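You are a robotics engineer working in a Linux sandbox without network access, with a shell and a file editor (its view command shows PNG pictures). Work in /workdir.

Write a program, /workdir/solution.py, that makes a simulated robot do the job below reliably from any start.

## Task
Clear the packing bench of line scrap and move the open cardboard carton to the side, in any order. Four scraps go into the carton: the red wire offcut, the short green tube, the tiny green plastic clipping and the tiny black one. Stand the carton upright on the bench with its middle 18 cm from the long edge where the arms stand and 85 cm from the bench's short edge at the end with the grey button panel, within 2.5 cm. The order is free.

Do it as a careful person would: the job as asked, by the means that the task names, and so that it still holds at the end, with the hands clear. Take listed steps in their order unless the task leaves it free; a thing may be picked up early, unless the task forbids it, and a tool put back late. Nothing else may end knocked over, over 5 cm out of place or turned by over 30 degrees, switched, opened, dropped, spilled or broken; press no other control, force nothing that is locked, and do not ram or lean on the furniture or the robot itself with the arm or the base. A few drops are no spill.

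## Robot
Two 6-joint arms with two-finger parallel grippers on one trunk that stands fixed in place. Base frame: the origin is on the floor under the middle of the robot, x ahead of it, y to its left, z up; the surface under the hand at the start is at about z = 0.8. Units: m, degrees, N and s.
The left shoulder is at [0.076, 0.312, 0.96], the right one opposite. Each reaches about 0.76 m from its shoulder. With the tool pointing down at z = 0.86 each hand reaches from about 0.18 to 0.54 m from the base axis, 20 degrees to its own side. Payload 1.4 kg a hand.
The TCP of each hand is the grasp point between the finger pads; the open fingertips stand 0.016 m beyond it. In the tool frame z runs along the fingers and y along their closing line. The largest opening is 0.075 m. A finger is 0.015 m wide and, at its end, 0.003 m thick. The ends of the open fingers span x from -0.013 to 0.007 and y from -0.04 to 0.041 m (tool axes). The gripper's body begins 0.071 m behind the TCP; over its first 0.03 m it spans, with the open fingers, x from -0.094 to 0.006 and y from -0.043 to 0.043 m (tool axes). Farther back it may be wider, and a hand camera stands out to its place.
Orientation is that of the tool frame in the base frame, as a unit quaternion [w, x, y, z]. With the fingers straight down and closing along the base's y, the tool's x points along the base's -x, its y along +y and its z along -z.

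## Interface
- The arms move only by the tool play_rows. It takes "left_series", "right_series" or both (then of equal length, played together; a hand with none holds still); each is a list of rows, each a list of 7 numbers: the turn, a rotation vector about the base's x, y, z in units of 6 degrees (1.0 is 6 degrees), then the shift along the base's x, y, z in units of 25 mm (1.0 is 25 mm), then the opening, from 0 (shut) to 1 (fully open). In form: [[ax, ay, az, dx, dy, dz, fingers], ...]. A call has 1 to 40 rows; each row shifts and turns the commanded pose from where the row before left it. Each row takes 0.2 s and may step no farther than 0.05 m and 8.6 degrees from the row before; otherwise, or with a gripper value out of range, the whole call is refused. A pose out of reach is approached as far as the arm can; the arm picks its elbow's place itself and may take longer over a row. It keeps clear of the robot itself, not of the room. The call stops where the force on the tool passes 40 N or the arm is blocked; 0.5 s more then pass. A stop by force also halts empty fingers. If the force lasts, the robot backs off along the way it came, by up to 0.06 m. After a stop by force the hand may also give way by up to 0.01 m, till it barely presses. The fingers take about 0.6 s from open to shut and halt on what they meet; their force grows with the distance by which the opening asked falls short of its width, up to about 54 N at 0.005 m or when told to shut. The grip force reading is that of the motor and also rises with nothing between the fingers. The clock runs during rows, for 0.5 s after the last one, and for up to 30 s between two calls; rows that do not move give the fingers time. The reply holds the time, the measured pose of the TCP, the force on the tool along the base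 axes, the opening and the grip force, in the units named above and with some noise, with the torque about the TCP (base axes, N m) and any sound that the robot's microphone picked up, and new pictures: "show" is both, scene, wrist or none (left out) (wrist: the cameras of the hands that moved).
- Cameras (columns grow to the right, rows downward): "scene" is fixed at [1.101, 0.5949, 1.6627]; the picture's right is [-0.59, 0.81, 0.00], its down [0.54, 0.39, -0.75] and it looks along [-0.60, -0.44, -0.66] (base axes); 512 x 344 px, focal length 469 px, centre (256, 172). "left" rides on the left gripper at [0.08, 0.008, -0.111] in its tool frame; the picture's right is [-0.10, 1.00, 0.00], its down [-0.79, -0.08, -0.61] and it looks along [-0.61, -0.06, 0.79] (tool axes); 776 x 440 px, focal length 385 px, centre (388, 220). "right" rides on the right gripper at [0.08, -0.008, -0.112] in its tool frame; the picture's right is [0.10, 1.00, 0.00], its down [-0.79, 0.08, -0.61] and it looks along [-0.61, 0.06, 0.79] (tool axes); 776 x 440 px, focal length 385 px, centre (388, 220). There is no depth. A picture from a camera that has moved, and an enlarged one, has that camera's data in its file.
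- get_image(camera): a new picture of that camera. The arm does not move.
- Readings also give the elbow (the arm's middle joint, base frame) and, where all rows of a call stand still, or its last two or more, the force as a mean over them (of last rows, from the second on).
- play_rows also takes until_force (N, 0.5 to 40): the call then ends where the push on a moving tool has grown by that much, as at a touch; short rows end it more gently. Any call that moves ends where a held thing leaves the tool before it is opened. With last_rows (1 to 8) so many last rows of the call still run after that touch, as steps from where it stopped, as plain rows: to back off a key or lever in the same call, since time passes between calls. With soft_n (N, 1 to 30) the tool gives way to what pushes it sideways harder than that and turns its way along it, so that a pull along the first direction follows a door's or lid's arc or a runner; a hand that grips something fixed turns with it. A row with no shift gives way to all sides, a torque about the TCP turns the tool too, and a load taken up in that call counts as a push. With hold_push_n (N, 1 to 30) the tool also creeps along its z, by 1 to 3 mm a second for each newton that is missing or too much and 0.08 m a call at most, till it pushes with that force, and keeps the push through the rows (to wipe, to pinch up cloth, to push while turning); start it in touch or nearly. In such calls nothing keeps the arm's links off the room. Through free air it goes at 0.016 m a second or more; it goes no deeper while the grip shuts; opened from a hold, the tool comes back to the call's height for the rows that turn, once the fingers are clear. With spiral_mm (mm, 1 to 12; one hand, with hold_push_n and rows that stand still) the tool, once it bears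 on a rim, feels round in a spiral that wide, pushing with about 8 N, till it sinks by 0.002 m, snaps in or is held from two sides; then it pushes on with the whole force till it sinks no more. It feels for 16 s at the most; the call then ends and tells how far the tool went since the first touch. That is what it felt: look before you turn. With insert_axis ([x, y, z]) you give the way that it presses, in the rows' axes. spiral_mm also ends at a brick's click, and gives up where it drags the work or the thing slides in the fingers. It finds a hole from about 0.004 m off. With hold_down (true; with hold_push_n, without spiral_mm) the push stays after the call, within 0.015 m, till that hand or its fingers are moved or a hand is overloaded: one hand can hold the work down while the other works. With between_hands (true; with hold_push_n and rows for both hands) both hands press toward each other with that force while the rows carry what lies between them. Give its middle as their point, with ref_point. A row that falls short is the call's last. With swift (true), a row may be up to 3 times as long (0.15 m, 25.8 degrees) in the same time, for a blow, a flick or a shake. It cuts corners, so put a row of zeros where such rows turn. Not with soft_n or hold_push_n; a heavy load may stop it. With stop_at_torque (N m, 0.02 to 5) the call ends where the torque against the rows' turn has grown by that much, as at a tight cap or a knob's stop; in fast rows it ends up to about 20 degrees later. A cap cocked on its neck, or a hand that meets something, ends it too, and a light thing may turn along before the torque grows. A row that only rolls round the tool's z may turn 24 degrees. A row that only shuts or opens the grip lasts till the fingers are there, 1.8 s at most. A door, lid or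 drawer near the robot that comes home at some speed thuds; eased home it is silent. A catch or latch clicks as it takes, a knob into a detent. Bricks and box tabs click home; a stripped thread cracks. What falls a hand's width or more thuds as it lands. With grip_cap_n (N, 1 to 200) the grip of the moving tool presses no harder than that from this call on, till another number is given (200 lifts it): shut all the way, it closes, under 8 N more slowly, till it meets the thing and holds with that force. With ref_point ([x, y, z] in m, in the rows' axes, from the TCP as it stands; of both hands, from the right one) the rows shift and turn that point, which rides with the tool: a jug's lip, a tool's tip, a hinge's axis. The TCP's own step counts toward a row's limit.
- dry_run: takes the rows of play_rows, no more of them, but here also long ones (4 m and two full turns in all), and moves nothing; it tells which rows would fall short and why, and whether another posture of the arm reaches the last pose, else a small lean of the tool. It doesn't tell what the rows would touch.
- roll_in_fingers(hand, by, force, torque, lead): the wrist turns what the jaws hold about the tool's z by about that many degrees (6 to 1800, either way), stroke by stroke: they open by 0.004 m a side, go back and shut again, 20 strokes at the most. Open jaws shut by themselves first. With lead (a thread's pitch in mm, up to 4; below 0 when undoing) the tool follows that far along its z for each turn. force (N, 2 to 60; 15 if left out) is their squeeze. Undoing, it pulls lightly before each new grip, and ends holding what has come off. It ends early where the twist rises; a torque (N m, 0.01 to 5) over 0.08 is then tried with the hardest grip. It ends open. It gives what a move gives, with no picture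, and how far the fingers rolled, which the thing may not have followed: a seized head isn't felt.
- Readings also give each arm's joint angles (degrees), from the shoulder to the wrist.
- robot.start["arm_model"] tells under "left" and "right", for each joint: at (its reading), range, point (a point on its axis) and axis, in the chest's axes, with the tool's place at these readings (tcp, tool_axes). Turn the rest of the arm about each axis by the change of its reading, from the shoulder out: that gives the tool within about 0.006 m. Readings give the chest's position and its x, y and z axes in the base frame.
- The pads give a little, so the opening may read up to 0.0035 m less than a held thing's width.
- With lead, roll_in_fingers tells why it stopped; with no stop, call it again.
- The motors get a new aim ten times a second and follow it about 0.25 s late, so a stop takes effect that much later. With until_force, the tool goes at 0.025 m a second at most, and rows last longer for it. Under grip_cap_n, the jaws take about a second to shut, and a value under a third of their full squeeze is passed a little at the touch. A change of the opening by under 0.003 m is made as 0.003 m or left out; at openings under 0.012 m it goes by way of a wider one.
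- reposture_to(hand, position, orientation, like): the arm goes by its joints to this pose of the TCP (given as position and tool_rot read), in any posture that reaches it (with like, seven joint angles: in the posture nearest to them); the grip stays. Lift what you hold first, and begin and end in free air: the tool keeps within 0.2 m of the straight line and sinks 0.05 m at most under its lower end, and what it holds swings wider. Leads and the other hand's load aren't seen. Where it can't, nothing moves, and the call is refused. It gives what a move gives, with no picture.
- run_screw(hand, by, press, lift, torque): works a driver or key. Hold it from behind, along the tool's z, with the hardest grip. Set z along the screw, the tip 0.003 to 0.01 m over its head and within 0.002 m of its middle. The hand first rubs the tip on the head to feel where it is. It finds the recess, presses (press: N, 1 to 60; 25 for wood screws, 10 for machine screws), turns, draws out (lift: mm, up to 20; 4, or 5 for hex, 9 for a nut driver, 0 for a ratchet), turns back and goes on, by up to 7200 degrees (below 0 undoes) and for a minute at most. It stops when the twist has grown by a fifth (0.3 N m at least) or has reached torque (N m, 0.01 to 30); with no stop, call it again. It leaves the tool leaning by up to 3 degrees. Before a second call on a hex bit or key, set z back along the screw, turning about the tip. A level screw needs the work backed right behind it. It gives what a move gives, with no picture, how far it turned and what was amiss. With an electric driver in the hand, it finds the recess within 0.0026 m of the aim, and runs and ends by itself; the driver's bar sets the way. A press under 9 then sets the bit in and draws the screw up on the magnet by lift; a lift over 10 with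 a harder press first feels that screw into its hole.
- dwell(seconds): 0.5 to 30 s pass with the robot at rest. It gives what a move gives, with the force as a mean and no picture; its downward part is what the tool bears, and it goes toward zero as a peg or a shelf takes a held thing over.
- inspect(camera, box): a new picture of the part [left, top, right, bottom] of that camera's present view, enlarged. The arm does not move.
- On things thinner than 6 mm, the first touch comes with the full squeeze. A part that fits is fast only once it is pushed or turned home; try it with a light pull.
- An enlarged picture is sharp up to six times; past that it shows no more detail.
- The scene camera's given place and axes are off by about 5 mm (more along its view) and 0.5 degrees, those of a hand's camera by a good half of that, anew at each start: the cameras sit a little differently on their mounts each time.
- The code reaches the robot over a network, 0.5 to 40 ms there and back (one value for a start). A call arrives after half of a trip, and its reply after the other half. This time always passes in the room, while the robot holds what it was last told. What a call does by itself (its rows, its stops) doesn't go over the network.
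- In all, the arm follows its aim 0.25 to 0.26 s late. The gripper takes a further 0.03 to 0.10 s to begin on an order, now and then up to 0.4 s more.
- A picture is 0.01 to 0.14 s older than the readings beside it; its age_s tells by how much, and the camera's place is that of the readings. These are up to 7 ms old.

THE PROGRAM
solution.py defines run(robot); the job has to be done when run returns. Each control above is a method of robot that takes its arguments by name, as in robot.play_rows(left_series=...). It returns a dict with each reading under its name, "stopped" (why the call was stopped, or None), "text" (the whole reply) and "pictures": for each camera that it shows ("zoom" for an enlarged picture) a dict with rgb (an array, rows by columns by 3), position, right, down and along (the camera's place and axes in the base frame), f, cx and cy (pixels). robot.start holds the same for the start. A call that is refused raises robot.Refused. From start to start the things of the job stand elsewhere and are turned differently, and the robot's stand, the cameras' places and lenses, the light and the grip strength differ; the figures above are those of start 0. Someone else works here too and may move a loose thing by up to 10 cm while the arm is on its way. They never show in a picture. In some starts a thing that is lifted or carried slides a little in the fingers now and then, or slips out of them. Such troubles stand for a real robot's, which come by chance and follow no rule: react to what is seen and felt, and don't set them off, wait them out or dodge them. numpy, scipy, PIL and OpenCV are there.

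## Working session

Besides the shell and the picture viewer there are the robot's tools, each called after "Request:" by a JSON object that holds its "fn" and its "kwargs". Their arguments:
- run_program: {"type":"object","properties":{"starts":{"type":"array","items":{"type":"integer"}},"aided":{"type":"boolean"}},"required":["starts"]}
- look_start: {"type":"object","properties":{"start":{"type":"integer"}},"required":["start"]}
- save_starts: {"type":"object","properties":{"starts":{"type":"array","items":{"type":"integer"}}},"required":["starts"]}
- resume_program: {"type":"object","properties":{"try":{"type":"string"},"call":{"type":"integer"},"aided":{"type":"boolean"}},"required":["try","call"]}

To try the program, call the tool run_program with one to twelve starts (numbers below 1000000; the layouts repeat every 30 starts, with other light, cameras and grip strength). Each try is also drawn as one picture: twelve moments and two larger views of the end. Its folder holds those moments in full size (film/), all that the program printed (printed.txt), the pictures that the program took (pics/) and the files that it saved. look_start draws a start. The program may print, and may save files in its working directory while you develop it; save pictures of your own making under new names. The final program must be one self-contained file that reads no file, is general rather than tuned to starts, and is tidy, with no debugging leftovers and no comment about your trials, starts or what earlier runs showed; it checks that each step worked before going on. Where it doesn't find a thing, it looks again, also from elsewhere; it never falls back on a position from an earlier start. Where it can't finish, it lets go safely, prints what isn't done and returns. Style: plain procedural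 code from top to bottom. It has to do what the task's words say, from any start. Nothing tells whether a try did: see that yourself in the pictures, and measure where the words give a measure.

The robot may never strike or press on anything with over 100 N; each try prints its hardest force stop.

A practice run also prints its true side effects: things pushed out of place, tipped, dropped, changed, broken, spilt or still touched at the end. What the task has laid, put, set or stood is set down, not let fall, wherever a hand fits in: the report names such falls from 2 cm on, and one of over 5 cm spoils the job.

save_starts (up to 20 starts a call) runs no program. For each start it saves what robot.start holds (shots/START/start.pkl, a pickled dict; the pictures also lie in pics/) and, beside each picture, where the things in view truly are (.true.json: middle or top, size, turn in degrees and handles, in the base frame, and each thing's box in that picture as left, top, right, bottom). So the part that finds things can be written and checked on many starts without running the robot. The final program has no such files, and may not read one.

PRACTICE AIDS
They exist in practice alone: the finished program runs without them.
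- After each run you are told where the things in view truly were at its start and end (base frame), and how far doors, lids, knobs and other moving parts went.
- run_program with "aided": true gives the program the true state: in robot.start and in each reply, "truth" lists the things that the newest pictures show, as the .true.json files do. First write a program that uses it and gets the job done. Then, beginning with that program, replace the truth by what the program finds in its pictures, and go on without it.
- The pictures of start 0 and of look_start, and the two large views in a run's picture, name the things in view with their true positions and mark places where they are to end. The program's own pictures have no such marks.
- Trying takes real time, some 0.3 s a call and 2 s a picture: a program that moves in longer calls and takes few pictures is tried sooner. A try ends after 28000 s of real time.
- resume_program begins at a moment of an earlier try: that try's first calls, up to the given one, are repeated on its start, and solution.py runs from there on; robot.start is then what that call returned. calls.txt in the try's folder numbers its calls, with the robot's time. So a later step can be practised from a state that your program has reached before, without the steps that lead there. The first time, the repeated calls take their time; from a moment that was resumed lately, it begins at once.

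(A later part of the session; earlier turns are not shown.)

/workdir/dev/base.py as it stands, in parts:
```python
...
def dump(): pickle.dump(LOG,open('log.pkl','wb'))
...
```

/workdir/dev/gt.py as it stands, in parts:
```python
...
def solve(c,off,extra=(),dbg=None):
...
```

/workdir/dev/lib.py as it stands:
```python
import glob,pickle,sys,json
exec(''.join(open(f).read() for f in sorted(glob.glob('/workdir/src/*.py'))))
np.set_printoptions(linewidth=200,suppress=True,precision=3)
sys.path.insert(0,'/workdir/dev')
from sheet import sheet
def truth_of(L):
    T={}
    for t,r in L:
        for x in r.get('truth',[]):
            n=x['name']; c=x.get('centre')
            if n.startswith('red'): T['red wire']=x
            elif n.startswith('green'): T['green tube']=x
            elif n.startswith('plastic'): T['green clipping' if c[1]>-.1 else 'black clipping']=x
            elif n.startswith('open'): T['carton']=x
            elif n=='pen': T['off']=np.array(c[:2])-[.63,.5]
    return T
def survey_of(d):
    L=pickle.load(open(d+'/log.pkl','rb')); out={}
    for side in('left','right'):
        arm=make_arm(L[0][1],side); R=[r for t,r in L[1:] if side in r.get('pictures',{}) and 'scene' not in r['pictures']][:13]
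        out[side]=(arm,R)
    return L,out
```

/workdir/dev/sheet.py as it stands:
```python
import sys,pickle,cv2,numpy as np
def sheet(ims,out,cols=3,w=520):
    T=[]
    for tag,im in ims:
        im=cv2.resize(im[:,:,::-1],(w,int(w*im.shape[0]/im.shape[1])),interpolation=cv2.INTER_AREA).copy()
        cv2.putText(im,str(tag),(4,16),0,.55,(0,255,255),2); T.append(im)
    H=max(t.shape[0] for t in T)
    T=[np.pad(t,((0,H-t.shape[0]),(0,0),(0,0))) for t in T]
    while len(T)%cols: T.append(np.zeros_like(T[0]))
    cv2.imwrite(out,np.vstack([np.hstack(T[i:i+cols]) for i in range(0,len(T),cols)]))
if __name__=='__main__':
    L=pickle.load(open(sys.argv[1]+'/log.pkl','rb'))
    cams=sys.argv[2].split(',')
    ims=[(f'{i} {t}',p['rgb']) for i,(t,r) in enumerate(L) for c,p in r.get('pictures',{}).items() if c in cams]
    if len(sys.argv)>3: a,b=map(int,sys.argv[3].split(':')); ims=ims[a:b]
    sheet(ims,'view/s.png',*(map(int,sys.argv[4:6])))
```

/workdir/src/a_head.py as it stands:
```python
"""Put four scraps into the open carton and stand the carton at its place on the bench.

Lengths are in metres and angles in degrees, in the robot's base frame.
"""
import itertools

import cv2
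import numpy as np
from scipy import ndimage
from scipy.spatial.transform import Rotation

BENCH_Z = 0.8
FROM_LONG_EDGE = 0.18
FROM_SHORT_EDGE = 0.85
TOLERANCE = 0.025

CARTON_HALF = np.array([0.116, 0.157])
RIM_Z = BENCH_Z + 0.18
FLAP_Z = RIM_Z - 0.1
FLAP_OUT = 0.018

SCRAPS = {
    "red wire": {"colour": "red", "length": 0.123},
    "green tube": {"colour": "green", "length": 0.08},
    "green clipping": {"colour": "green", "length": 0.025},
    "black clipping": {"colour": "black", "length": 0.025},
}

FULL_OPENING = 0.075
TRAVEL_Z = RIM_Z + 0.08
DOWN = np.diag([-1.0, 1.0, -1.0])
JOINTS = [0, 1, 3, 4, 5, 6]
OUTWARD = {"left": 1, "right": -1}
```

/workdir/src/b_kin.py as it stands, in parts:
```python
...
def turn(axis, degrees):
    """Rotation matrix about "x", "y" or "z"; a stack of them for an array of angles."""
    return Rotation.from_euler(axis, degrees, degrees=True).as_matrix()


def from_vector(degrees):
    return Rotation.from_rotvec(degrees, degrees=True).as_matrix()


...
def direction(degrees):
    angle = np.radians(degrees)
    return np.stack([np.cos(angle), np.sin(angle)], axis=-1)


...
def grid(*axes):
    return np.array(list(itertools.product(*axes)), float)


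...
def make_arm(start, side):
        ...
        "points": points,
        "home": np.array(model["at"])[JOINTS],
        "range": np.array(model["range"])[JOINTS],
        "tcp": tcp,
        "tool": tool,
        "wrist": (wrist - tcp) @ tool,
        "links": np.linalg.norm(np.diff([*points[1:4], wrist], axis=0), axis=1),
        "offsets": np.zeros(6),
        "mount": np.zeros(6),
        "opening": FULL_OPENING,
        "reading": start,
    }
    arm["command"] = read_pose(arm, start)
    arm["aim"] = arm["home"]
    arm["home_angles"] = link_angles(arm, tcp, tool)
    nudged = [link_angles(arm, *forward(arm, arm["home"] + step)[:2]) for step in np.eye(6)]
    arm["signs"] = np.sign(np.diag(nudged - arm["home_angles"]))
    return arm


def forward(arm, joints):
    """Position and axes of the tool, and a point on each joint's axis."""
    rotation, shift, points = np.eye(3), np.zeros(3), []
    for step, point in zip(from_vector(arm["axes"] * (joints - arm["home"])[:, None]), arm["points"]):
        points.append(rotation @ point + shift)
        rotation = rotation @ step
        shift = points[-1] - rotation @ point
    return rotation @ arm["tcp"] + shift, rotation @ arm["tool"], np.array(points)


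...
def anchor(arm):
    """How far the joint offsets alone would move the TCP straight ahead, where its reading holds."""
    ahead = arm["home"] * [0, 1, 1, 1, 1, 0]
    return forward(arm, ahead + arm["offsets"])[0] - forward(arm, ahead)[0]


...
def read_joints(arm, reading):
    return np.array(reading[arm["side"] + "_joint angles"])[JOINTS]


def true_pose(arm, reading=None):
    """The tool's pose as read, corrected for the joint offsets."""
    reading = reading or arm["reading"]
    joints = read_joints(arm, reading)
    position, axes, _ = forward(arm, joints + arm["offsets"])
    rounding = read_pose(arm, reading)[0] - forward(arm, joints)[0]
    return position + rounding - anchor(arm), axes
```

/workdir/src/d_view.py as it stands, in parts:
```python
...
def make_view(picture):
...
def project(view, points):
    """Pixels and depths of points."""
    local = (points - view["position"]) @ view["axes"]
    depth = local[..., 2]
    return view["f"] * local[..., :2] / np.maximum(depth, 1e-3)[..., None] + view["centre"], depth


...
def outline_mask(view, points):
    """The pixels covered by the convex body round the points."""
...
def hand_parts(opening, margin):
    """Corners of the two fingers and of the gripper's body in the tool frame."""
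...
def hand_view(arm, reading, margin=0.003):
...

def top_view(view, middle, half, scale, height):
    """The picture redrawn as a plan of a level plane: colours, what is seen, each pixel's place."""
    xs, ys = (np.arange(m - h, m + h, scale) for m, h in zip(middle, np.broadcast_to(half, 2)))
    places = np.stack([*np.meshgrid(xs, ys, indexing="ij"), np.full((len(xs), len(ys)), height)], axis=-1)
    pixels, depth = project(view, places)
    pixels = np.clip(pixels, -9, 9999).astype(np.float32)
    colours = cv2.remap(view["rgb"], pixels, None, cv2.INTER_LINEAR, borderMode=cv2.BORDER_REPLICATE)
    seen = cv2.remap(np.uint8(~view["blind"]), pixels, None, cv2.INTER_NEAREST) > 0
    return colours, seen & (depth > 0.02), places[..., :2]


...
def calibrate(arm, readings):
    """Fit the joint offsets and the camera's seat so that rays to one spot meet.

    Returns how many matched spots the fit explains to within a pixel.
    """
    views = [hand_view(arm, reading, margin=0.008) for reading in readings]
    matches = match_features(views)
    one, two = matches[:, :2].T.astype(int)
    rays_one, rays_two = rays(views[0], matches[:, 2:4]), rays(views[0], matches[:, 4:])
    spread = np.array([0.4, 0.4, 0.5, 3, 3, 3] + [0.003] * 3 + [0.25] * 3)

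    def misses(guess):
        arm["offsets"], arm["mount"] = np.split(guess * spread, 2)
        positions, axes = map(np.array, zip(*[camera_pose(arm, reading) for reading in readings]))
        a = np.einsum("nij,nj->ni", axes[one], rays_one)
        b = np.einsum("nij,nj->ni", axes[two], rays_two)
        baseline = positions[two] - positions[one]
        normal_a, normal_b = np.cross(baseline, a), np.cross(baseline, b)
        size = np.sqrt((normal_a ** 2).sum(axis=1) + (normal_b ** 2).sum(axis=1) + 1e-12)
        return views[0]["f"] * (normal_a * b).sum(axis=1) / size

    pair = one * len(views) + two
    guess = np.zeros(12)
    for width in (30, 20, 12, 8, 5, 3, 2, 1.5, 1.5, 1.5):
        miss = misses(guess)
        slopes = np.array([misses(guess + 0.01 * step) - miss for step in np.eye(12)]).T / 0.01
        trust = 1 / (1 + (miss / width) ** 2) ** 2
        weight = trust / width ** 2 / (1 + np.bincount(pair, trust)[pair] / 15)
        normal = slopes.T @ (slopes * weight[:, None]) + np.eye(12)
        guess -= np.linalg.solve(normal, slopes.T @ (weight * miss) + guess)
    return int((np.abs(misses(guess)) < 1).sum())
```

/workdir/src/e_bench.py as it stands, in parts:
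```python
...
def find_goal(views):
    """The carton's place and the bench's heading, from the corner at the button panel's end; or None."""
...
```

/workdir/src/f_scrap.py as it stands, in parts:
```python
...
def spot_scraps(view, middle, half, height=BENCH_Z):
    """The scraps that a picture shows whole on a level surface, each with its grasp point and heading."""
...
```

```bash
cd /workdir && python3 - <<'E'
import re
s=open('src/b_kin.py').read()
s=s.replace('''    """Position and axes of the tool, and a point on each joint's axis."""
    rotation, shift, points = np.eye(3), np.zeros(3), []
    for step, point in zip(from_vector(arm["axes"] * (joints - arm["home"])[:, None]), arm["points"]):
        points.append(rotation @ point + shift)
        rotation = rotation @ step
        shift = points[-1] - rotation @ point
    return rotation @ arm["tcp"] + shift, rotation @ arm["tool"], np.array(points)
''','''    """Position and axes of the tool, and each joint's axis as a point and a direction."""
    rotation, shift, hinges = np.eye(3), np.zeros(3), []
    steps = from_vector(arm["axes"] * (joints - arm["home"])[:, None])
    for step, point, axis in zip(steps, arm["points"], arm["axes"]):
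        hinges.append([rotation @ point + shift, rotation @ axis])
        rotation = rotation @ step
        shift = hinges[-1][0] - rotation @ point
    return rotation @ arm["tcp"] + shift, rotation @ arm["tool"], np.array(hinges)


def levers(arm, joints):
    """The lever of the hand's weight about each joint."""
    position, axes, hinges = forward(arm, joints)
    return np.cross(hinges[:, 1], position + axes @ HAND_MIDDLE - hinges[:, 0])[:, 2]
''')
s=s.replace('''        "mount": np.zeros(6),
''','''        "sag": np.zeros(6),
        "mount": np.zeros(6),
''')
s=s.replace('''    arm["aim"] = arm["home"]
''','''    arm["aim"] = arm["home"]
    arm["ahead"] = arm["home"] * [0, 1, 1, 1, 1, 0]
    arm["ahead_levers"] = levers(arm, arm["ahead"])
''')
s=s.replace('''    ahead = arm["home"] * [0, 1, 1, 1, 1, 0]
    return forward(arm, ahead + arm["offsets"])[0] - forward(arm, ahead)[0]
''','''    return forward(arm, arm["ahead"] + arm["offsets"])[0] - forward(arm, arm["ahead"])[0]
''')
s=s.replace('''corrected for the joint offsets."""''','''corrected for the joints' offsets and sag."""''')
s=s.replace('''    position, axes, _ = forward(arm, joints + arm["offsets"])
    rounding''','''    sag = arm["sag"] * (arm["ahead_levers"] - levers(arm, joints))
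    position, axes, _ = forward(arm, joints + arm["offsets"] + sag)
    rounding''')
open('src/b_kin.py','w').write(s)
s=open('src/d_view.py').read()
s=s.replace("spread = np.array([0.4, 0.4, 0.5, 3, 3, 3] + [0.003] * 3 + [0.25] * 3)","spread = np.array([0.4, 0.4, 0.5, 3, 3, 3] + [0, 3, 3, 3, 2, 0] + [0.003] * 3 + [0.25] * 3)")
s=s.replace('arm["offsets"], arm["mount"] = np.split(guess * spread, 2)','arm["offsets"], arm["sag"], arm["mount"] = np.split(guess * spread, 3)')
s=s.replace("guess = np.zeros(12)","guess, identity = np.zeros(len(spread)), np.eye(len(spread))").replace("np.eye(12)","identity")
s=s.replace("Fit the joint offsets and the camera's seat","Fit the joints' offsets and sag and the camera's seat")
open('src/d_view.py','w').write(s)
s=open('src/a_head.py').read()
s=s.replace('DOWN = ','HAND_MIDDLE = np.array([-0.03, 0, -0.11])\nDOWN = ')
open('src/a_head.py','w').write(s)
E
cat > dev/t1.py <<'E'
exec(open('dev/lib.py').read())
import time
np.set_printoptions(precision=1)
for d in sys.argv[1:]:
    L,S=survey_of(d); T=truth_of(L); cal={}
    for side,(arm,R) in S.items():
        t=time.time(); n=calibrate(arm,R); t1=time.time(); cal[side]={k:arm[k] for k in('offsets','sag','mount')}
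        V=[hand_view(arm,r) for r in R]; k='green clipping' if side=='left' else 'black clipping'; M=np.zeros((3,3));b=np.zeros(3)
        for v in V:
          for f in spot_scraps(v,T[k]['centre'][:2],.08):
            if f['name']==k and np.linalg.norm(f['at']-T[k]['centre'][:2])<.03:
                u=np.r_[f['at'],.804]-v['position'];u/=np.linalg.norm(u);m=np.eye(3)-np.outer(u,u);M+=m;b+=m@v['position']
        print(d[9:].ljust(8),side.ljust(5),n,arm['sag'],'%.1fs'%(t1-t),'clip',(np.linalg.solve(M,b)-T[k]['centre'])*1e3,*(['goal',(find_goal(V)[0]-T['off']-[.5,-.15])*1e3] if side=='right' else []))
    pickle.dump(cal,open(d+'/cal.pkl','wb'))
E
sed -i '/print(angle, corner/d' src/e_bench.py
(OMP_NUM_THREADS=1 python3 dev/t1.py runs/007_start{2,7,9,13,18} >/tmp/a & OMP_NUM_THREADS=1 python3 dev/t1.py runs/007_start{21,24,25,26,28} > /tmp/b; wait); cat /tmp/a /tmp/b
```

```text
start2   left  455 [ 0.   1.6  2.1  0.6 -0.1  0. ] 2.5s clip [-3.9  0.2  1. ]
start2   right 862 [0.  1.6 4.1 0.5 1.  0. ] 2.6s clip [-5.   1.6  0.5] goal [-4.  2.]
start7   left  377 [ 0.   0.5  3.3 -0.4  0.8  0. ] 2.3s clip [ 3.4 -1.8 -3.6]
start7   right 430 [0.  1.6 1.9 0.5 0.5 0. ] 2.3s clip [-1.7  0.2  3.6] goal [ 0.2 -6.5]
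start9   left  296 [0.  1.9 0.9 0.3 0.6 0. ] 2.1s clip [0.7 0.7 4.4]
start9   right 660 [0.  1.6 3.7 0.7 0.6 0. ] 2.7s clip [-0.8  0.1 -3. ] goal [-2.  0.]
start13  left  250 [ 0.   1.9  2.   0.7 -0.1  0. ] 2.1s clip [-2.1 -3.2  1.6]
start13  right 958 [0.  1.9 2.9 0.4 2.3 0. ] 2.5s clip [-2.6  2.   1.9] goal [-4.  0.]
start18  left  285 [0.  1.4 3.2 0.1 0.4 0. ] 2.3s clip [ 0.  -0.5  0.7]
start18  right 480 [ 0.   1.6  1.8 -0.1  0.4  0. ] 2.2s clip [-3.5  2.   0.1] goal [-6. -2.]
start21  left  196 [0.  1.4 2.2 0.4 0.7 0. ] 2.2s clip [-3.1 -1.1 -1. ]
start21  right 794 [0.  1.5 3.6 0.6 1.3 0. ] 2.5s clip [-2.7  1.1 -3.2] goal [-2.  0.]
start24  left  460 [0.  1.5 2.8 0.5 0.8 0. ] 2.4s clip [-0.9  3.  -1.1]
start24  right 1135 [0.  1.4 3.5 0.3 2.2 0. ] 2.7s clip [-1.3  0.2  2. ] goal [-5.1 -6. ]
start25  left  430 [0.  1.7 3.  0.5 1.1 0. ] 2.6s clip [-0.6  0.4  1.7]
start25  right 606 [0.  1.3 4.1 0.7 0.3 0. ] 2.4s clip [-1.5  1.6 -0.6] goal [-4.8  0.6]
start26  left  503 [0.  0.8 3.6 0.8 1.1 0. ] 2.7s clip [-1.3 -0.5 -0.1]
start26  right 608 [0.  1.4 4.1 0.6 0.5 0. ] 2.1s clip [-2.1  0.1  3.3] goal [-2. -4.]
start28  left  471 [0.  1.5 3.2 0.4 1.1 0. ] 2.4s clip [-5.   0.3  0.2]
start28  right 1053 [0.  1.8 2.4 0.9 1.1 0. ] 2.6s clip [ 0.7  1.  -1.7] goal [-6.3  0.1]
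```

```bash
cd /workdir && cat > src/g_carton.py <<'E'


# ---------------------------------------------------------------- finding the carton

def brownness(view):
    """How much like cardboard each pixel is, from 0 to 1; nan where the robot hides the room."""
    red, _, blue = np.moveaxis(cv2.GaussianBlur(view["rgb"].astype(np.float32), (0, 0), 0.7), -1, 0)
    brown = np.clip((red - blue) / (red + blue + 10) / 0.16, 0, 1)
    return np.where(view["blind"], np.nan, brown)


def outline_contrast(view, brown, poses, step):
    """For carton poses (x, y, yaw): by how much each side is browner inside its outline than outside."""
    outs, heights = np.array([[0, FLAP_OUT, 0], [BENCH_Z, FLAP_Z, RIM_Z]])
    shifts = step * np.array([-1, -0.6, -0.2, 0.2, 0.6, 1])
    sides = []
    for side in range(4):
        normal, course = direction(poses[:, 2] + 90 * side), direction(poses[:, 2] + 90 * side + 90)
        depth, half = np.roll(CARTON_HALF, side)
        beside = ((view["position"][:2] - poses[:, :2]) * normal).sum(axis=1, keepdims=True) - depth
        ring = ((outs - beside) / (view["position"][2] - heights)).argmax(axis=1)
        across = (depth + outs[ring, None] + shifts)[:, None, :, None] * normal[:, None, None]
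        along = np.linspace(-0.85, 0.85, 10)[:, None, None] * half * course[:, None, None]
        places = poses[:, None, None, :2] + across + along
        points = np.concatenate([places, np.broadcast_to(heights[ring, None, None, None], places[..., :1].shape)], -1)
        pixels, distance = project(view, points)
        samples = ndimage.map_coordinates(brown, pixels.T[::-1], order=1, cval=np.nan).T
        samples[distance < 0.02] = np.nan
        sides.append(np.nan_to_num(samples[..., :3].mean(axis=-1) - samples[..., 3:].mean(axis=-1)).mean(axis=1))
    return np.array(sides).T


def fit_carton(views, guess, span):
    """The carton's pose within span of a guess, and how clearly each of its four sides shows."""
    browns = [brownness(view) for view in views]
    pose = np.array(guess)
    for reach, step, turn_step in ((span, 0.02, 7), (0.024, 0.008, 2), (0.009, 0.003, 0.8), (0.003, 0.001, 0.3)):
        shifts = step * np.arange(-round(reach / step), round(reach / step) + 1)
        poses = pose + grid(shifts, shifts, turn_step * np.arange(-3, 4))
        contrast = np.array([outline_contrast(view, brown, poses, 1.5 * step + 0.004) for view, brown in zip(views, browns)])
        best = contrast.sum(axis=(0, 2)).argmax()
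        pose = poses[best]
    return pose, contrast[:, best].max(axis=0)
E
cat >> src/d_view.py <<'E'
E
python3 - <<'E'
s=open('/workdir/src/d_view.py').read()
s=s.replace('''def top_view(''','''def scene_view(arms, reading):
    view = make_view(reading["pictures"]["scene"])
    cube = grid([-0.05, 0.05], [-0.05, 0.05], [-0.05, 0.05])
    for arm in arms:
        position, axes, hinges = forward(arm, read_joints(arm, reading))
        chain = [*hinges[:4, 0], position + axes @ arm["wrist"], position + axes @ HAND_MIDDLE]
        parts = [np.r_[one + cube, two + cube] for one, two in zip(chain, chain[1:])]
        parts += [position + part @ axes.T for part in hand_parts(reading[arm["side"] + "_gripper_width"], 0.012)]
        for part in parts:
            view["blind"] |= outline_mask(view, part)
    return view


def top_view(''')
open('/workdir/src/d_view.py','w').write(s)
s=open('/workdir/dev/lib.py').read()
s+='''
def load(d):
    L,S=survey_of(d); T=truth_of(L); cal=pickle.load(open(d+'/cal.pkl','rb')); V={}
    for side,(arm,R) in S.items(): arm.update(cal[side]); V[side]=[hand_view(arm,r) for r in R]
    return L,S,T,V
def draw_carton(v,pose):
    im=v['rgb'].copy(); im[v['blind']]//=2
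    for o,z in((0,.8),(FLAP_OUT,FLAP_Z),(0,RIM_Z)):
        c=np.array([[1,1],[1,-1],[-1,-1],[-1,1],[1,1]])*(CARTON_HALF+o); c=c@turn('z',pose[2])[:2,:2].T+pose[:2]
        for a,b in zip(c,c[1:]):
            px,dp=project(v,np.c_[np.linspace(a,b,40),np.full(40,z)])
            for p in px[dp>.02]:
                if abs(p).max()<2000: cv2.circle(im,tuple(np.round(p).astype(int).tolist()),1,(0,255,255),-1)
    return im
'''
open('/workdir/dev/lib.py','w').write(s)
E
cat > dev/t9.py <<'E'
exec(open('dev/lib.py').read())
import time
np.set_printoptions(precision=1)
ims=[]
for d in sys.argv[1:]:
    L,S,T,V=load(d); t=np.r_[T['carton']['centre'][:2],T['carton']['yaw']+90]; print(d[9:],t.round(2).tolist())
    sc=scene_view([S[s][0] for s in S],L[-1][1])
    for name,v in(('scene',[sc]),('left',V['left']),('right',V['right']),('all',V['left']+V['right'])):
        t0=time.time(); p,c=fit_carton(v,[.5,.08,0],.26); print('   ',name.ljust(6),(p-t)*[1e3,1e3,1],c*100,'%.1fs'%(time.time()-t0))
        if name=='scene': ims.append((d[9:],draw_carton(sc,p)))
sheet(ims,'view/s.png',4,440)
E
python3 dev/t9.py runs/007_start*
```

```text
start13 [0.52, -0.07, 0.0]Traceback (most recent call last):
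  File "/workdir/dev/t9.py", line 7, in <module>
    sc=scene_view([S[s][0] for s in S],L[-1][1])
  File "<string>", line 296, in scene_view
  File "<string>", line 170, in read_joints
KeyError: 'left_joint angles'
```

View /workdir/view/s.png

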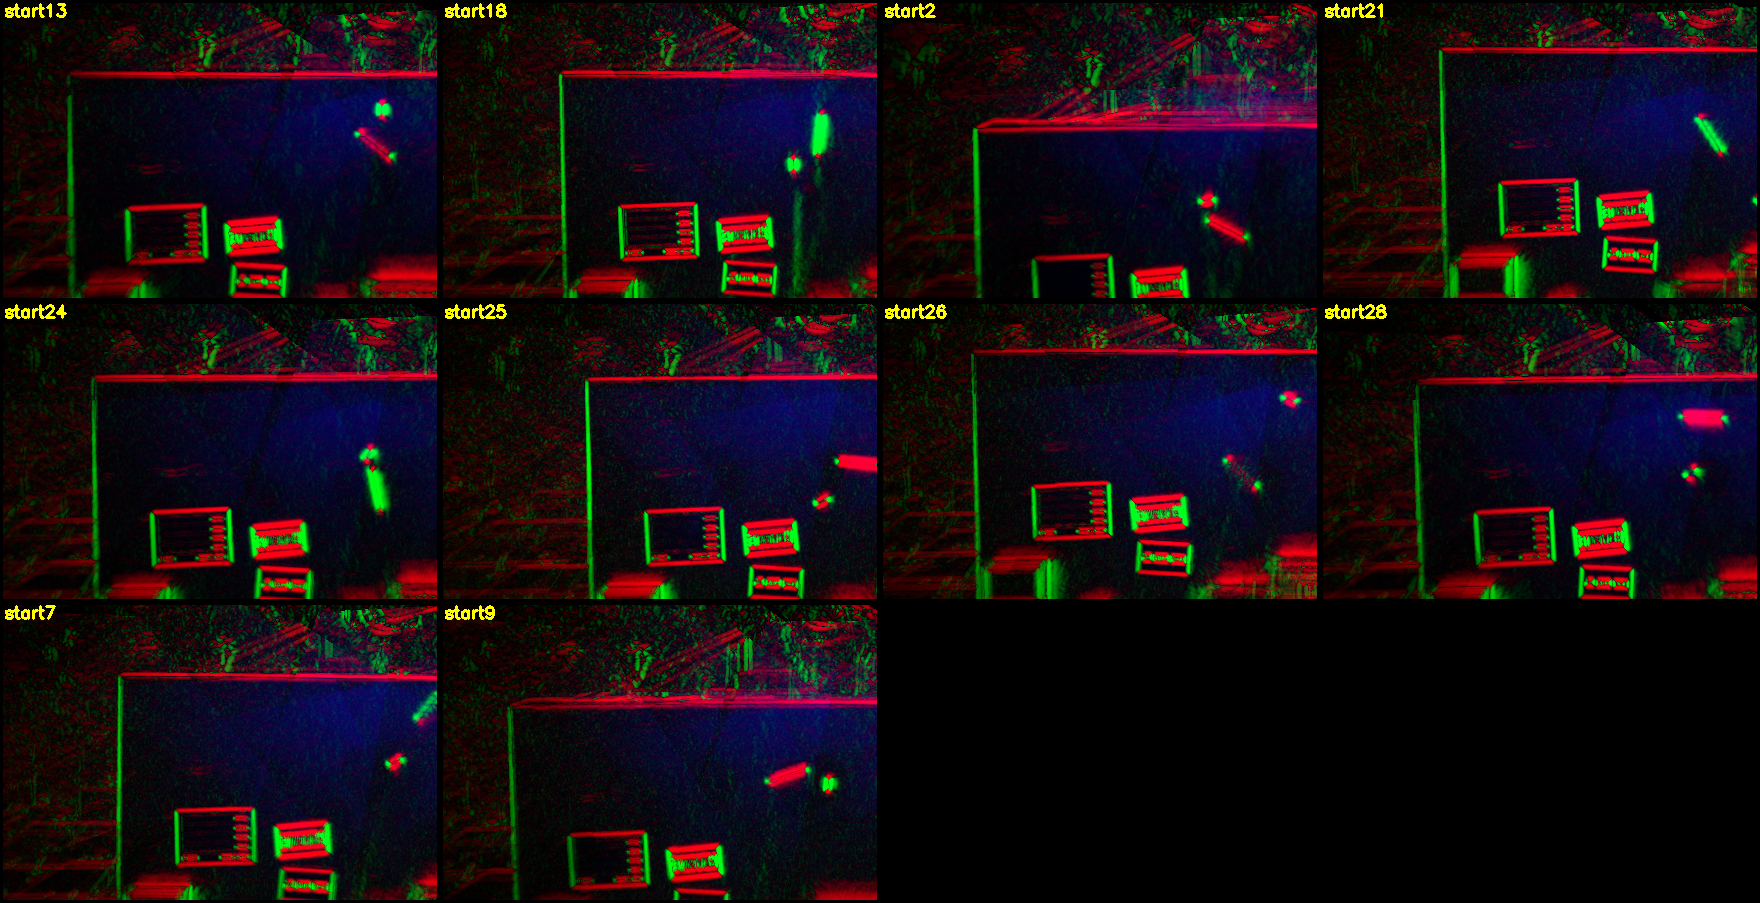

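```bash
cd /workdir && python3 - <<'E'
s=open('/workdir/src/d_view.py').read()
s=s.replace('''def scene_view(arms, reading):
    view = make_view(reading["pictures"]["scene"])''','''def scene_view(arms, picture):
    view = make_view(picture)''')
s=s.replace("position, axes, hinges = forward(arm, read_joints(arm, reading))\n        chain","position, axes, hinges = forward(arm, read_joints(arm, arm[\"reading\"]))\n        chain")
s=s.replace('hand_parts(reading[arm["side"] + "_gripper_width"], 0.012)','hand_parts(arm["opening"], 0.012)')
open('/workdir/src/d_view.py','w').write(s)
E
sed -i "s/arm.update(cal\[side\]);/arm.update(cal[side]); arm['reading']=R[-1]; arm['opening']=0;/" dev/lib.py
sed -i "s/L\[-1\]\[1\])/L[-1][1]['pictures']['scene'])/" dev/t9.py; python3 dev/t9.py runs/007_start*
```

```text
start13 [0.52, -0.07, 0.0]
    scene  [-5.   3.   0.5] [72.6 46.7 53.  65.7] 0.2s
    left   [ 5. -7.  0.] [29.6 84.3 79.4  2.6] 1.8s
    right  [ 5.   3.  -0.1] [10.4  4.3 76.  89.8] 1.5s
    all    [ 5.  -6.  -0.1] [29.7 79.8 79.6  2.9] 3.1s
start18 [0.44, 0.07, 0.0]
    scene  [-3.  5.  0.] [52.  45.4 52.1 49. ] 0.2s
    left   [ 6.  -1.  -0.3] [73.2 75.7 75.4 32.7] 2.0s
    right  [ 5.   7.  -0.8] [32.3  1.4 86.4 80.8] 2.2s
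    all    [ 6.   1.  -0.3] [73.6 86.6 88.8 38.9] 4.1s
start2 [0.55, 0.04, 0.0]
    scene  [ 2.  -6.   0.5] [64.9 63.7 45.2 65.5] 0.2s
    left   [ 3.  -2.   0.4] [25.3 80.2 76.6  8.7] 2.0s
    right  [ 3.   4.  -0.1] [ 0.6  0.8 82.2 86. ] 1.8s
    all    [3.  2.  0.1] [25.2 52.1 82.3 76.5] 3.9s
start21 [0.4, 0.21, 0.0]
    scene  [-2.   6.  -0.2] [66.5 29.9 47.5 45.2] 0.1s
    left   [ 0.  -3.   0.6] [38.5 69.3 29.1 13.6] 1.9s
    right  [ 4.   6.  -1.2] [ 1.7  5.2 38.  50.2] 1.7s
    all    [0.  5.  1.7] [38.4  9.3 31.9 51.9] 3.8s
start24 [0.46, 0.08, 0.0]
    scene  [ 7.   8.  -0.6] [68.6  1.3 46.  73.9] 0.2s
    left   [8.  2.  0.6] [64.6 72.8 73.5 13.8] 1.7s
    right  [3. 5. 0.] [19.9  0.2 80.1 76.7] 1.6s
    all    [6.  4.  0.7] [65.3 89.2 75.  70.5] 3.2s
start25 [0.5, 0.19, 0.0]
    scene  [-12.    3.   -0.3] [57.1 64.4 55.1 55.6] 0.2s
    left   [6.  0.  0.1] [30.8 66.4 52.4 44.5] 1.5s
    right  [ 0.   6.  -0.3] [ 8.4  2.  80.  72. ] 1.5s
    all    [4.  2.  0.8] [37.5 39.1 63.8 63.1] 3.0s
start26 [0.52, 0.01, 0.0]
    scene  [ 16.  -13.   -0.2] [61.4 62.7 67.6 53.8] 0.2s
    left   [ 4. -2.  0.] [30.8 82.3 85.4 25.9] 2.0s
    right  [4.  4.  0.1] [30.5  0.  84.5 78.9] 1.9s
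    all    [ 4.   1.  -0.6] [38.4 72.2 83.2 76. ] 4.3s
start28 [0.46, 0.0, 0.0]
    scene  [17.   5.  -1.2] [-0.3 43.9 54.9 57.2] 0.2s
    left   [ 4.  -2.   0.2] [39.4 81.9 85.4 14.3] 2.2s
    right  [ 0.   5.  -0.1] [42.2 12.9 69.7 77.5] 1.9s
    all    [2. 2. 0.] [52.2 59.2 81.9 65.1] 3.6s
start7 [0.58, 0.19, 0.0]
    scene  [3.  0.  0.3] [75.1 70.8 48.7 59.6] 0.2s
    left   [ 5.  -3.  -0.5] [23.3 74.9 74.7 62.6] 1.9s
    right  [17.   8.  -0.8] [10.9  0.  72.1 65.7] 1.6s
    all    [ 5.  -3.  -0.3] [22.6 75.8 74.5 62.8] 3.0s
start9 [0.47, -0.06, 0.0]
    scene  [14.  -5.   0.3] [54.1 47.8 57.5 41.8] 0.2s
    left   [11. -2.  0.] [29.1 88.3 90.8  0. ] 1.8s
    right  [ 1.   3.  -0.7] [56.  12.5 71.8 83.2] 1.8s
    all    [ 2.   1.  -0.8] [46.6 75.7 72.3 73.5] 4.0s
```

View /workdir/view/s.png

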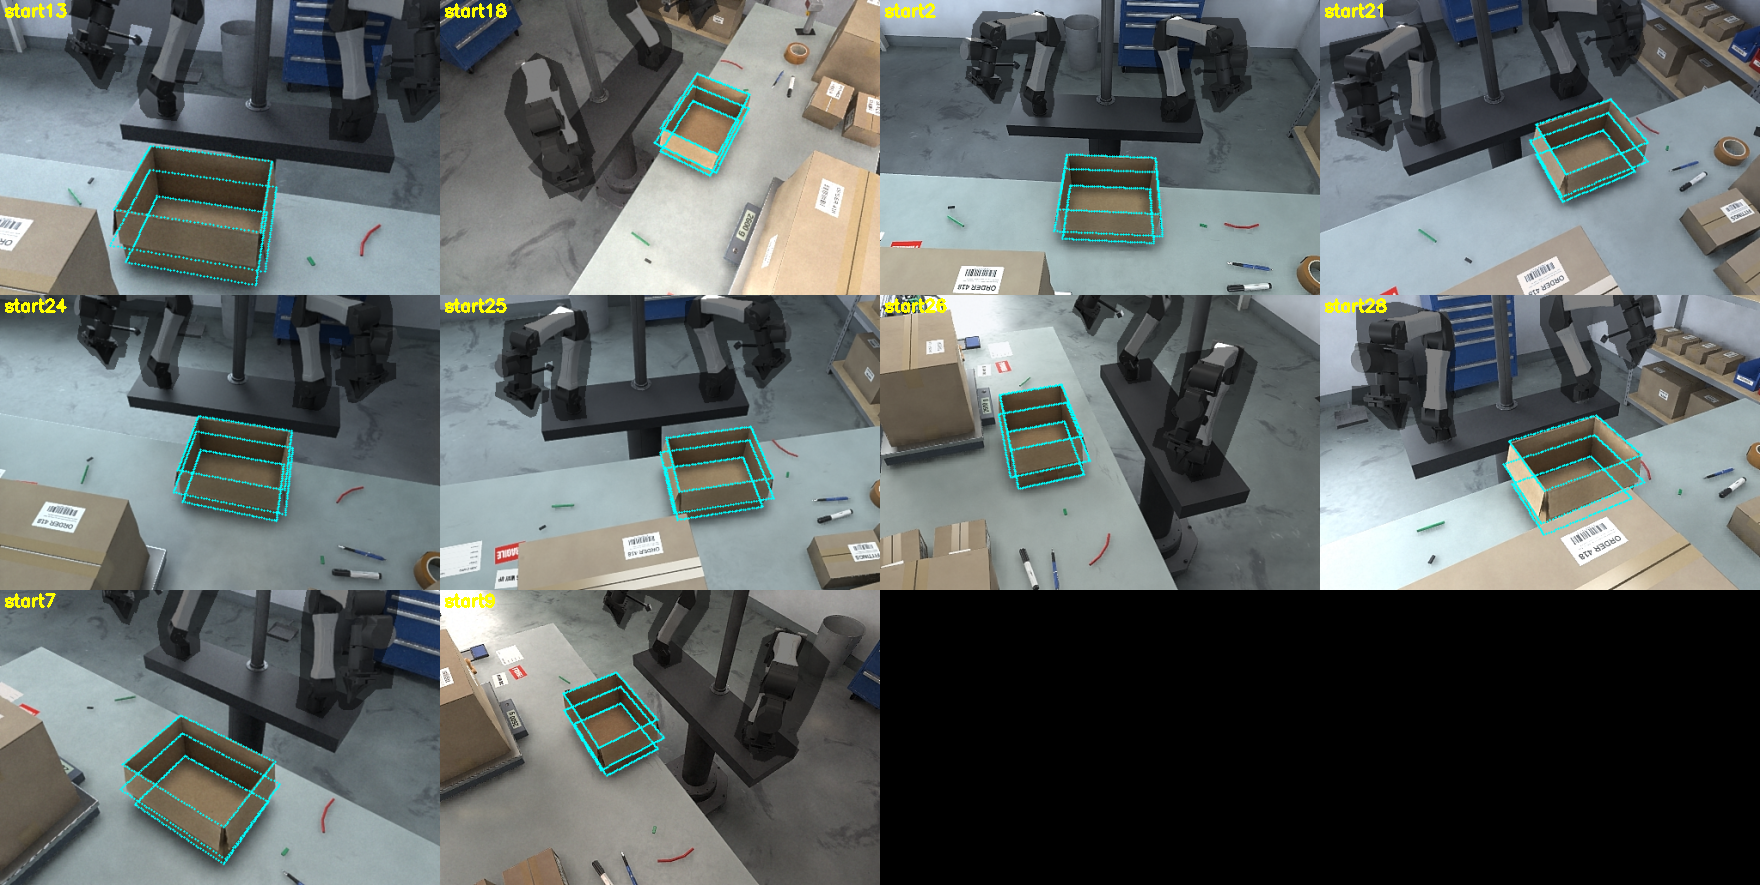

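```bash
cd /workdir && cat > dev/t10.py <<'E'
exec(open('dev/lib.py').read())
res={}
for d in sys.argv[1:]:
    L,S,T,V=load(d); t=np.r_[T['carton']['centre'][:2],T['carton']['yaw']+90]
    for v in V['left']+V['right']+[scene_view([S[s][0] for s in S],L[-1][1]['pictures']['scene'])]:
        b=brownness(v)
        for side in range(4):
            n=direction(t[2]+90*side); o=np.arange(-.02,.02,.0005); P=t+np.c_[o[:,None]*n,0*o]
            c=outline_contrast(v,b,P,.005)[:,side]
            beside=(v['position'][:2]-t[:2])@n-np.roll(CARTON_HALF,side)[0]; ring=((np.array([0,FLAP_OUT,0])-beside)/(v['position'][2]-np.array([.8,FLAP_Z,RIM_Z]))).argmax()
            if c.max()>.3: res.setdefault((v['rgb'].shape[0],side,ring),[]).append(o[c.argmax()]*1e3)
for k in sorted(res): print(k,len(res[k]),np.percentile(res[k],[10,50,90]))
E
python3 dev/t10.py runs/007_start*
```

```text
(344, 0, np.int64(0)) 6 [-9.5  -0.25  5.25]
(344, 0, np.int64(1)) 3 [ 0.8 14.  15.2]
(344, 1, np.int64(0)) 3 [-11.6  -4.   -1.6]
(344, 1, np.int64(1)) 2 [-0.4  0.   0.4]
(344, 1, np.int64(2)) 5 [-2.4  1.5  4.7]
(344, 2, np.int64(2)) 10 [-16.6   -4.     5.05]
(344, 3, np.int64(0)) 3 [-7.7 -6.5 -4.1]
(344, 3, np.int64(1)) 1 [-4. -4. -4.]
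(344, 3, np.int64(2)) 6 [-6.5   1.5   9.25]
(440, 0, np.int64(2)) 33 [-2.9  1.   6.2]
(440, 1, np.int64(0)) 35 [-6.1 -2.   0.3]
(440, 1, np.int64(1)) 11 [-5.  -3.5 -1. ]
(440, 1, np.int64(2)) 6 [-2.25  1.75  3.75]
(440, 2, np.int64(0)) 61 [-9.5 -5.5 -3. ]
(440, 2, np.int64(1)) 14 [-4.   -1.25  1.5 ]
(440, 2, np.int64(2)) 1 [-5. -5. -5.]
(440, 3, np.int64(0)) 36 [-7. -5. -3.]
(440, 3, np.int64(1)) 6 [-2.5  -1.75  0.25]
(440, 3, np.int64(2)) 11 [-4.5 -2.   2.5]
```

```bash
cd /workdir && sed -i 's/outs, heights = np.array(\[\[0, FLAP_OUT, 0\], \[BENCH_Z, FLAP_Z, RIM_Z\]\])/outs, heights = OUTLINE.T/' src/g_carton.py && python3 - <<'E'
s=open('/workdir/src/a_head.py').read()
s=s.replace('''FLAP_Z = RIM_Z - 0.1
FLAP_OUT = 0.018
''','''# The carton's foot, the hem of its folded-down flaps and its rim: how far out from the rim, how high.
OUTLINE = np.array([[-0.004, BENCH_Z], [0.016, RIM_Z - 0.1], [0.0, RIM_Z]])
''')
open('/workdir/src/a_head.py','w').write(s)
s=open('/workdir/dev/lib.py').read()
s=s.replace("((0,.8),(FLAP_OUT,FLAP_Z),(0,RIM_Z))","OUTLINE")
open('/workdir/dev/lib.py','w').write(s)
E
python3 - <<'E'
exec(open('/workdir/dev/lib.py').read())
st=pickle.load(open('/workdir/shots/0/start.pkl','rb'))
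a=make_arm(st,'right')
for k in ('range','home','links','wrist','points','axes','signs','home_angles'): print(k,a[k])
L=pickle.load(open('/workdir/runs/007_start7/log.pkl','rb'))
print({k:v for k,v in L[5][1].items() if k not in('pictures','truth','kw')})
E
ls runs runs/007_start7 runs/007_start7/film
```

```text
runs:
002_start1
004_start4
005_start18
005_start22
005_start4
006_start11
006_start4
007_start13
007_start18
007_start2
007_start21
007_start24
007_start25
007_start26
007_start28
007_start7
007_start9

runs/007_start7:
cal.pkl
calls.txt
film
film.png
log.pkl
pics
printed.txt
solution.py

runs/007_start7/film:
00_0s.png
01_6s.png
02_11s.png
03_17s.png
04_24s.png
05_30s.png
06_42s.png
07_48s.png
08_55s.png
09_62s.png
10_66s.png
11_66s.pngTraceback (most recent call last):
  File "<stdin>", line 1, in <module>
  File "<string>", line 30
    for o,z inOUTLINE:
            ^^^^^^^^^
SyntaxError: invalid syntax
```

```bash
cd /workdir && sed -i 's/inOUTLINE/in OUTLINE/' dev/lib.py && python3 - <<'E'
exec(open('/workdir/dev/lib.py').read())
st=pickle.load(open('/workdir/shots/0/start.pkl','rb'))
a=make_arm(st,'right')
for k in ('range','home','links','wrist','points','axes','signs','home_angles'): print(k,a[k].tolist() if a[k].ndim==1 else a[k].round(3).tolist())
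L=pickle.load(open('/workdir/runs/007_start7/log.pkl','rb'))
print({k:v for k,v in L[5][1].items() if k not in('pictures','truth','kw')})
E
```

```text
range [[-148.0, 173.0], [-88.0, 118.0], [2.0, 175.0], [-88.0, 88.0], [2.0, 178.0], [-118.0, 118.0]]
home [-0.31, 26.73, 93.33, 59.86, 90.32, -0.23]
links [0.26403681561479264, 0.25214743702841796, 0.07405194054597412]
wrist [-0.04396979447253682, 2.3020615778867458e-05, -0.1662937770409856]
points [[0.06, -0.3, 0.919], [0.08, -0.3, 0.96], [0.199, -0.301, 1.196], [0.441, -0.302, 1.125], [0.48, -0.302, 1.051], [0.441, -0.302, 1.016]]
axes [[0.0, 0.0, 1.0], [0.005, 1.0, 0.0], [0.005, 1.0, 0.0], [0.005, 1.0, 0.0], [-1.0, 0.005, -0.001], [0.001, -0.006, -1.0]]
signs [1.0, -1.0, 1.0, -1.0, -1.0, 1.0]
home_angles [-0.3011911907009223, 63.24811818786819, 79.54952127065648, 16.37736482378101, -0.3205059998850179, -0.22691979591607345]
{'stopped': None, 'clock': 11.3, 'left_position': [0.2382, 0.1759, 1.0577], 'left_tool_rot': [0.211, 0.292, 0.93, -0.067], 'left_contact_force': [-1.4, -0.7, 0.5], 'left_moment': [0.03, 0.01, 0.07], 'left_gripper_width': 0.0, 'left_finger_force': 44.5, 'left_joint angles': [34.8, -22.9, 0.0, 105.7, 71.6, 90.0, -0.1], 'left_elbow': [-0.008, 0.347, 1.203], 'right_position': [0.2168, -0.4293, 1.0622], 'right_tool_rot': [0.215, 0.328, 0.917, -0.076], 'right_contact_force': [1.7, -1.0, 2.1], 'right_moment': [-0.06, -0.07, 0.0], 'right_gripper_width': 0.0, 'right_finger_force': 42.7, 'right_joint angles': [-39.6, -26.0, 0.0, 106.5, 73.1, 89.8, -0.2], 'right_elbow': [-0.0141, -0.2391, 1.197], "left joints allow a turn about the tool's z of": [130.0, -130.0], 'chest position': [0.0001, -0.0001, 0.9599], 'chest axes': [[1.0, 0.0, 0.0], [0.0, 1.0, 0.0], [0.0, 0.0, 1.0]]}
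```

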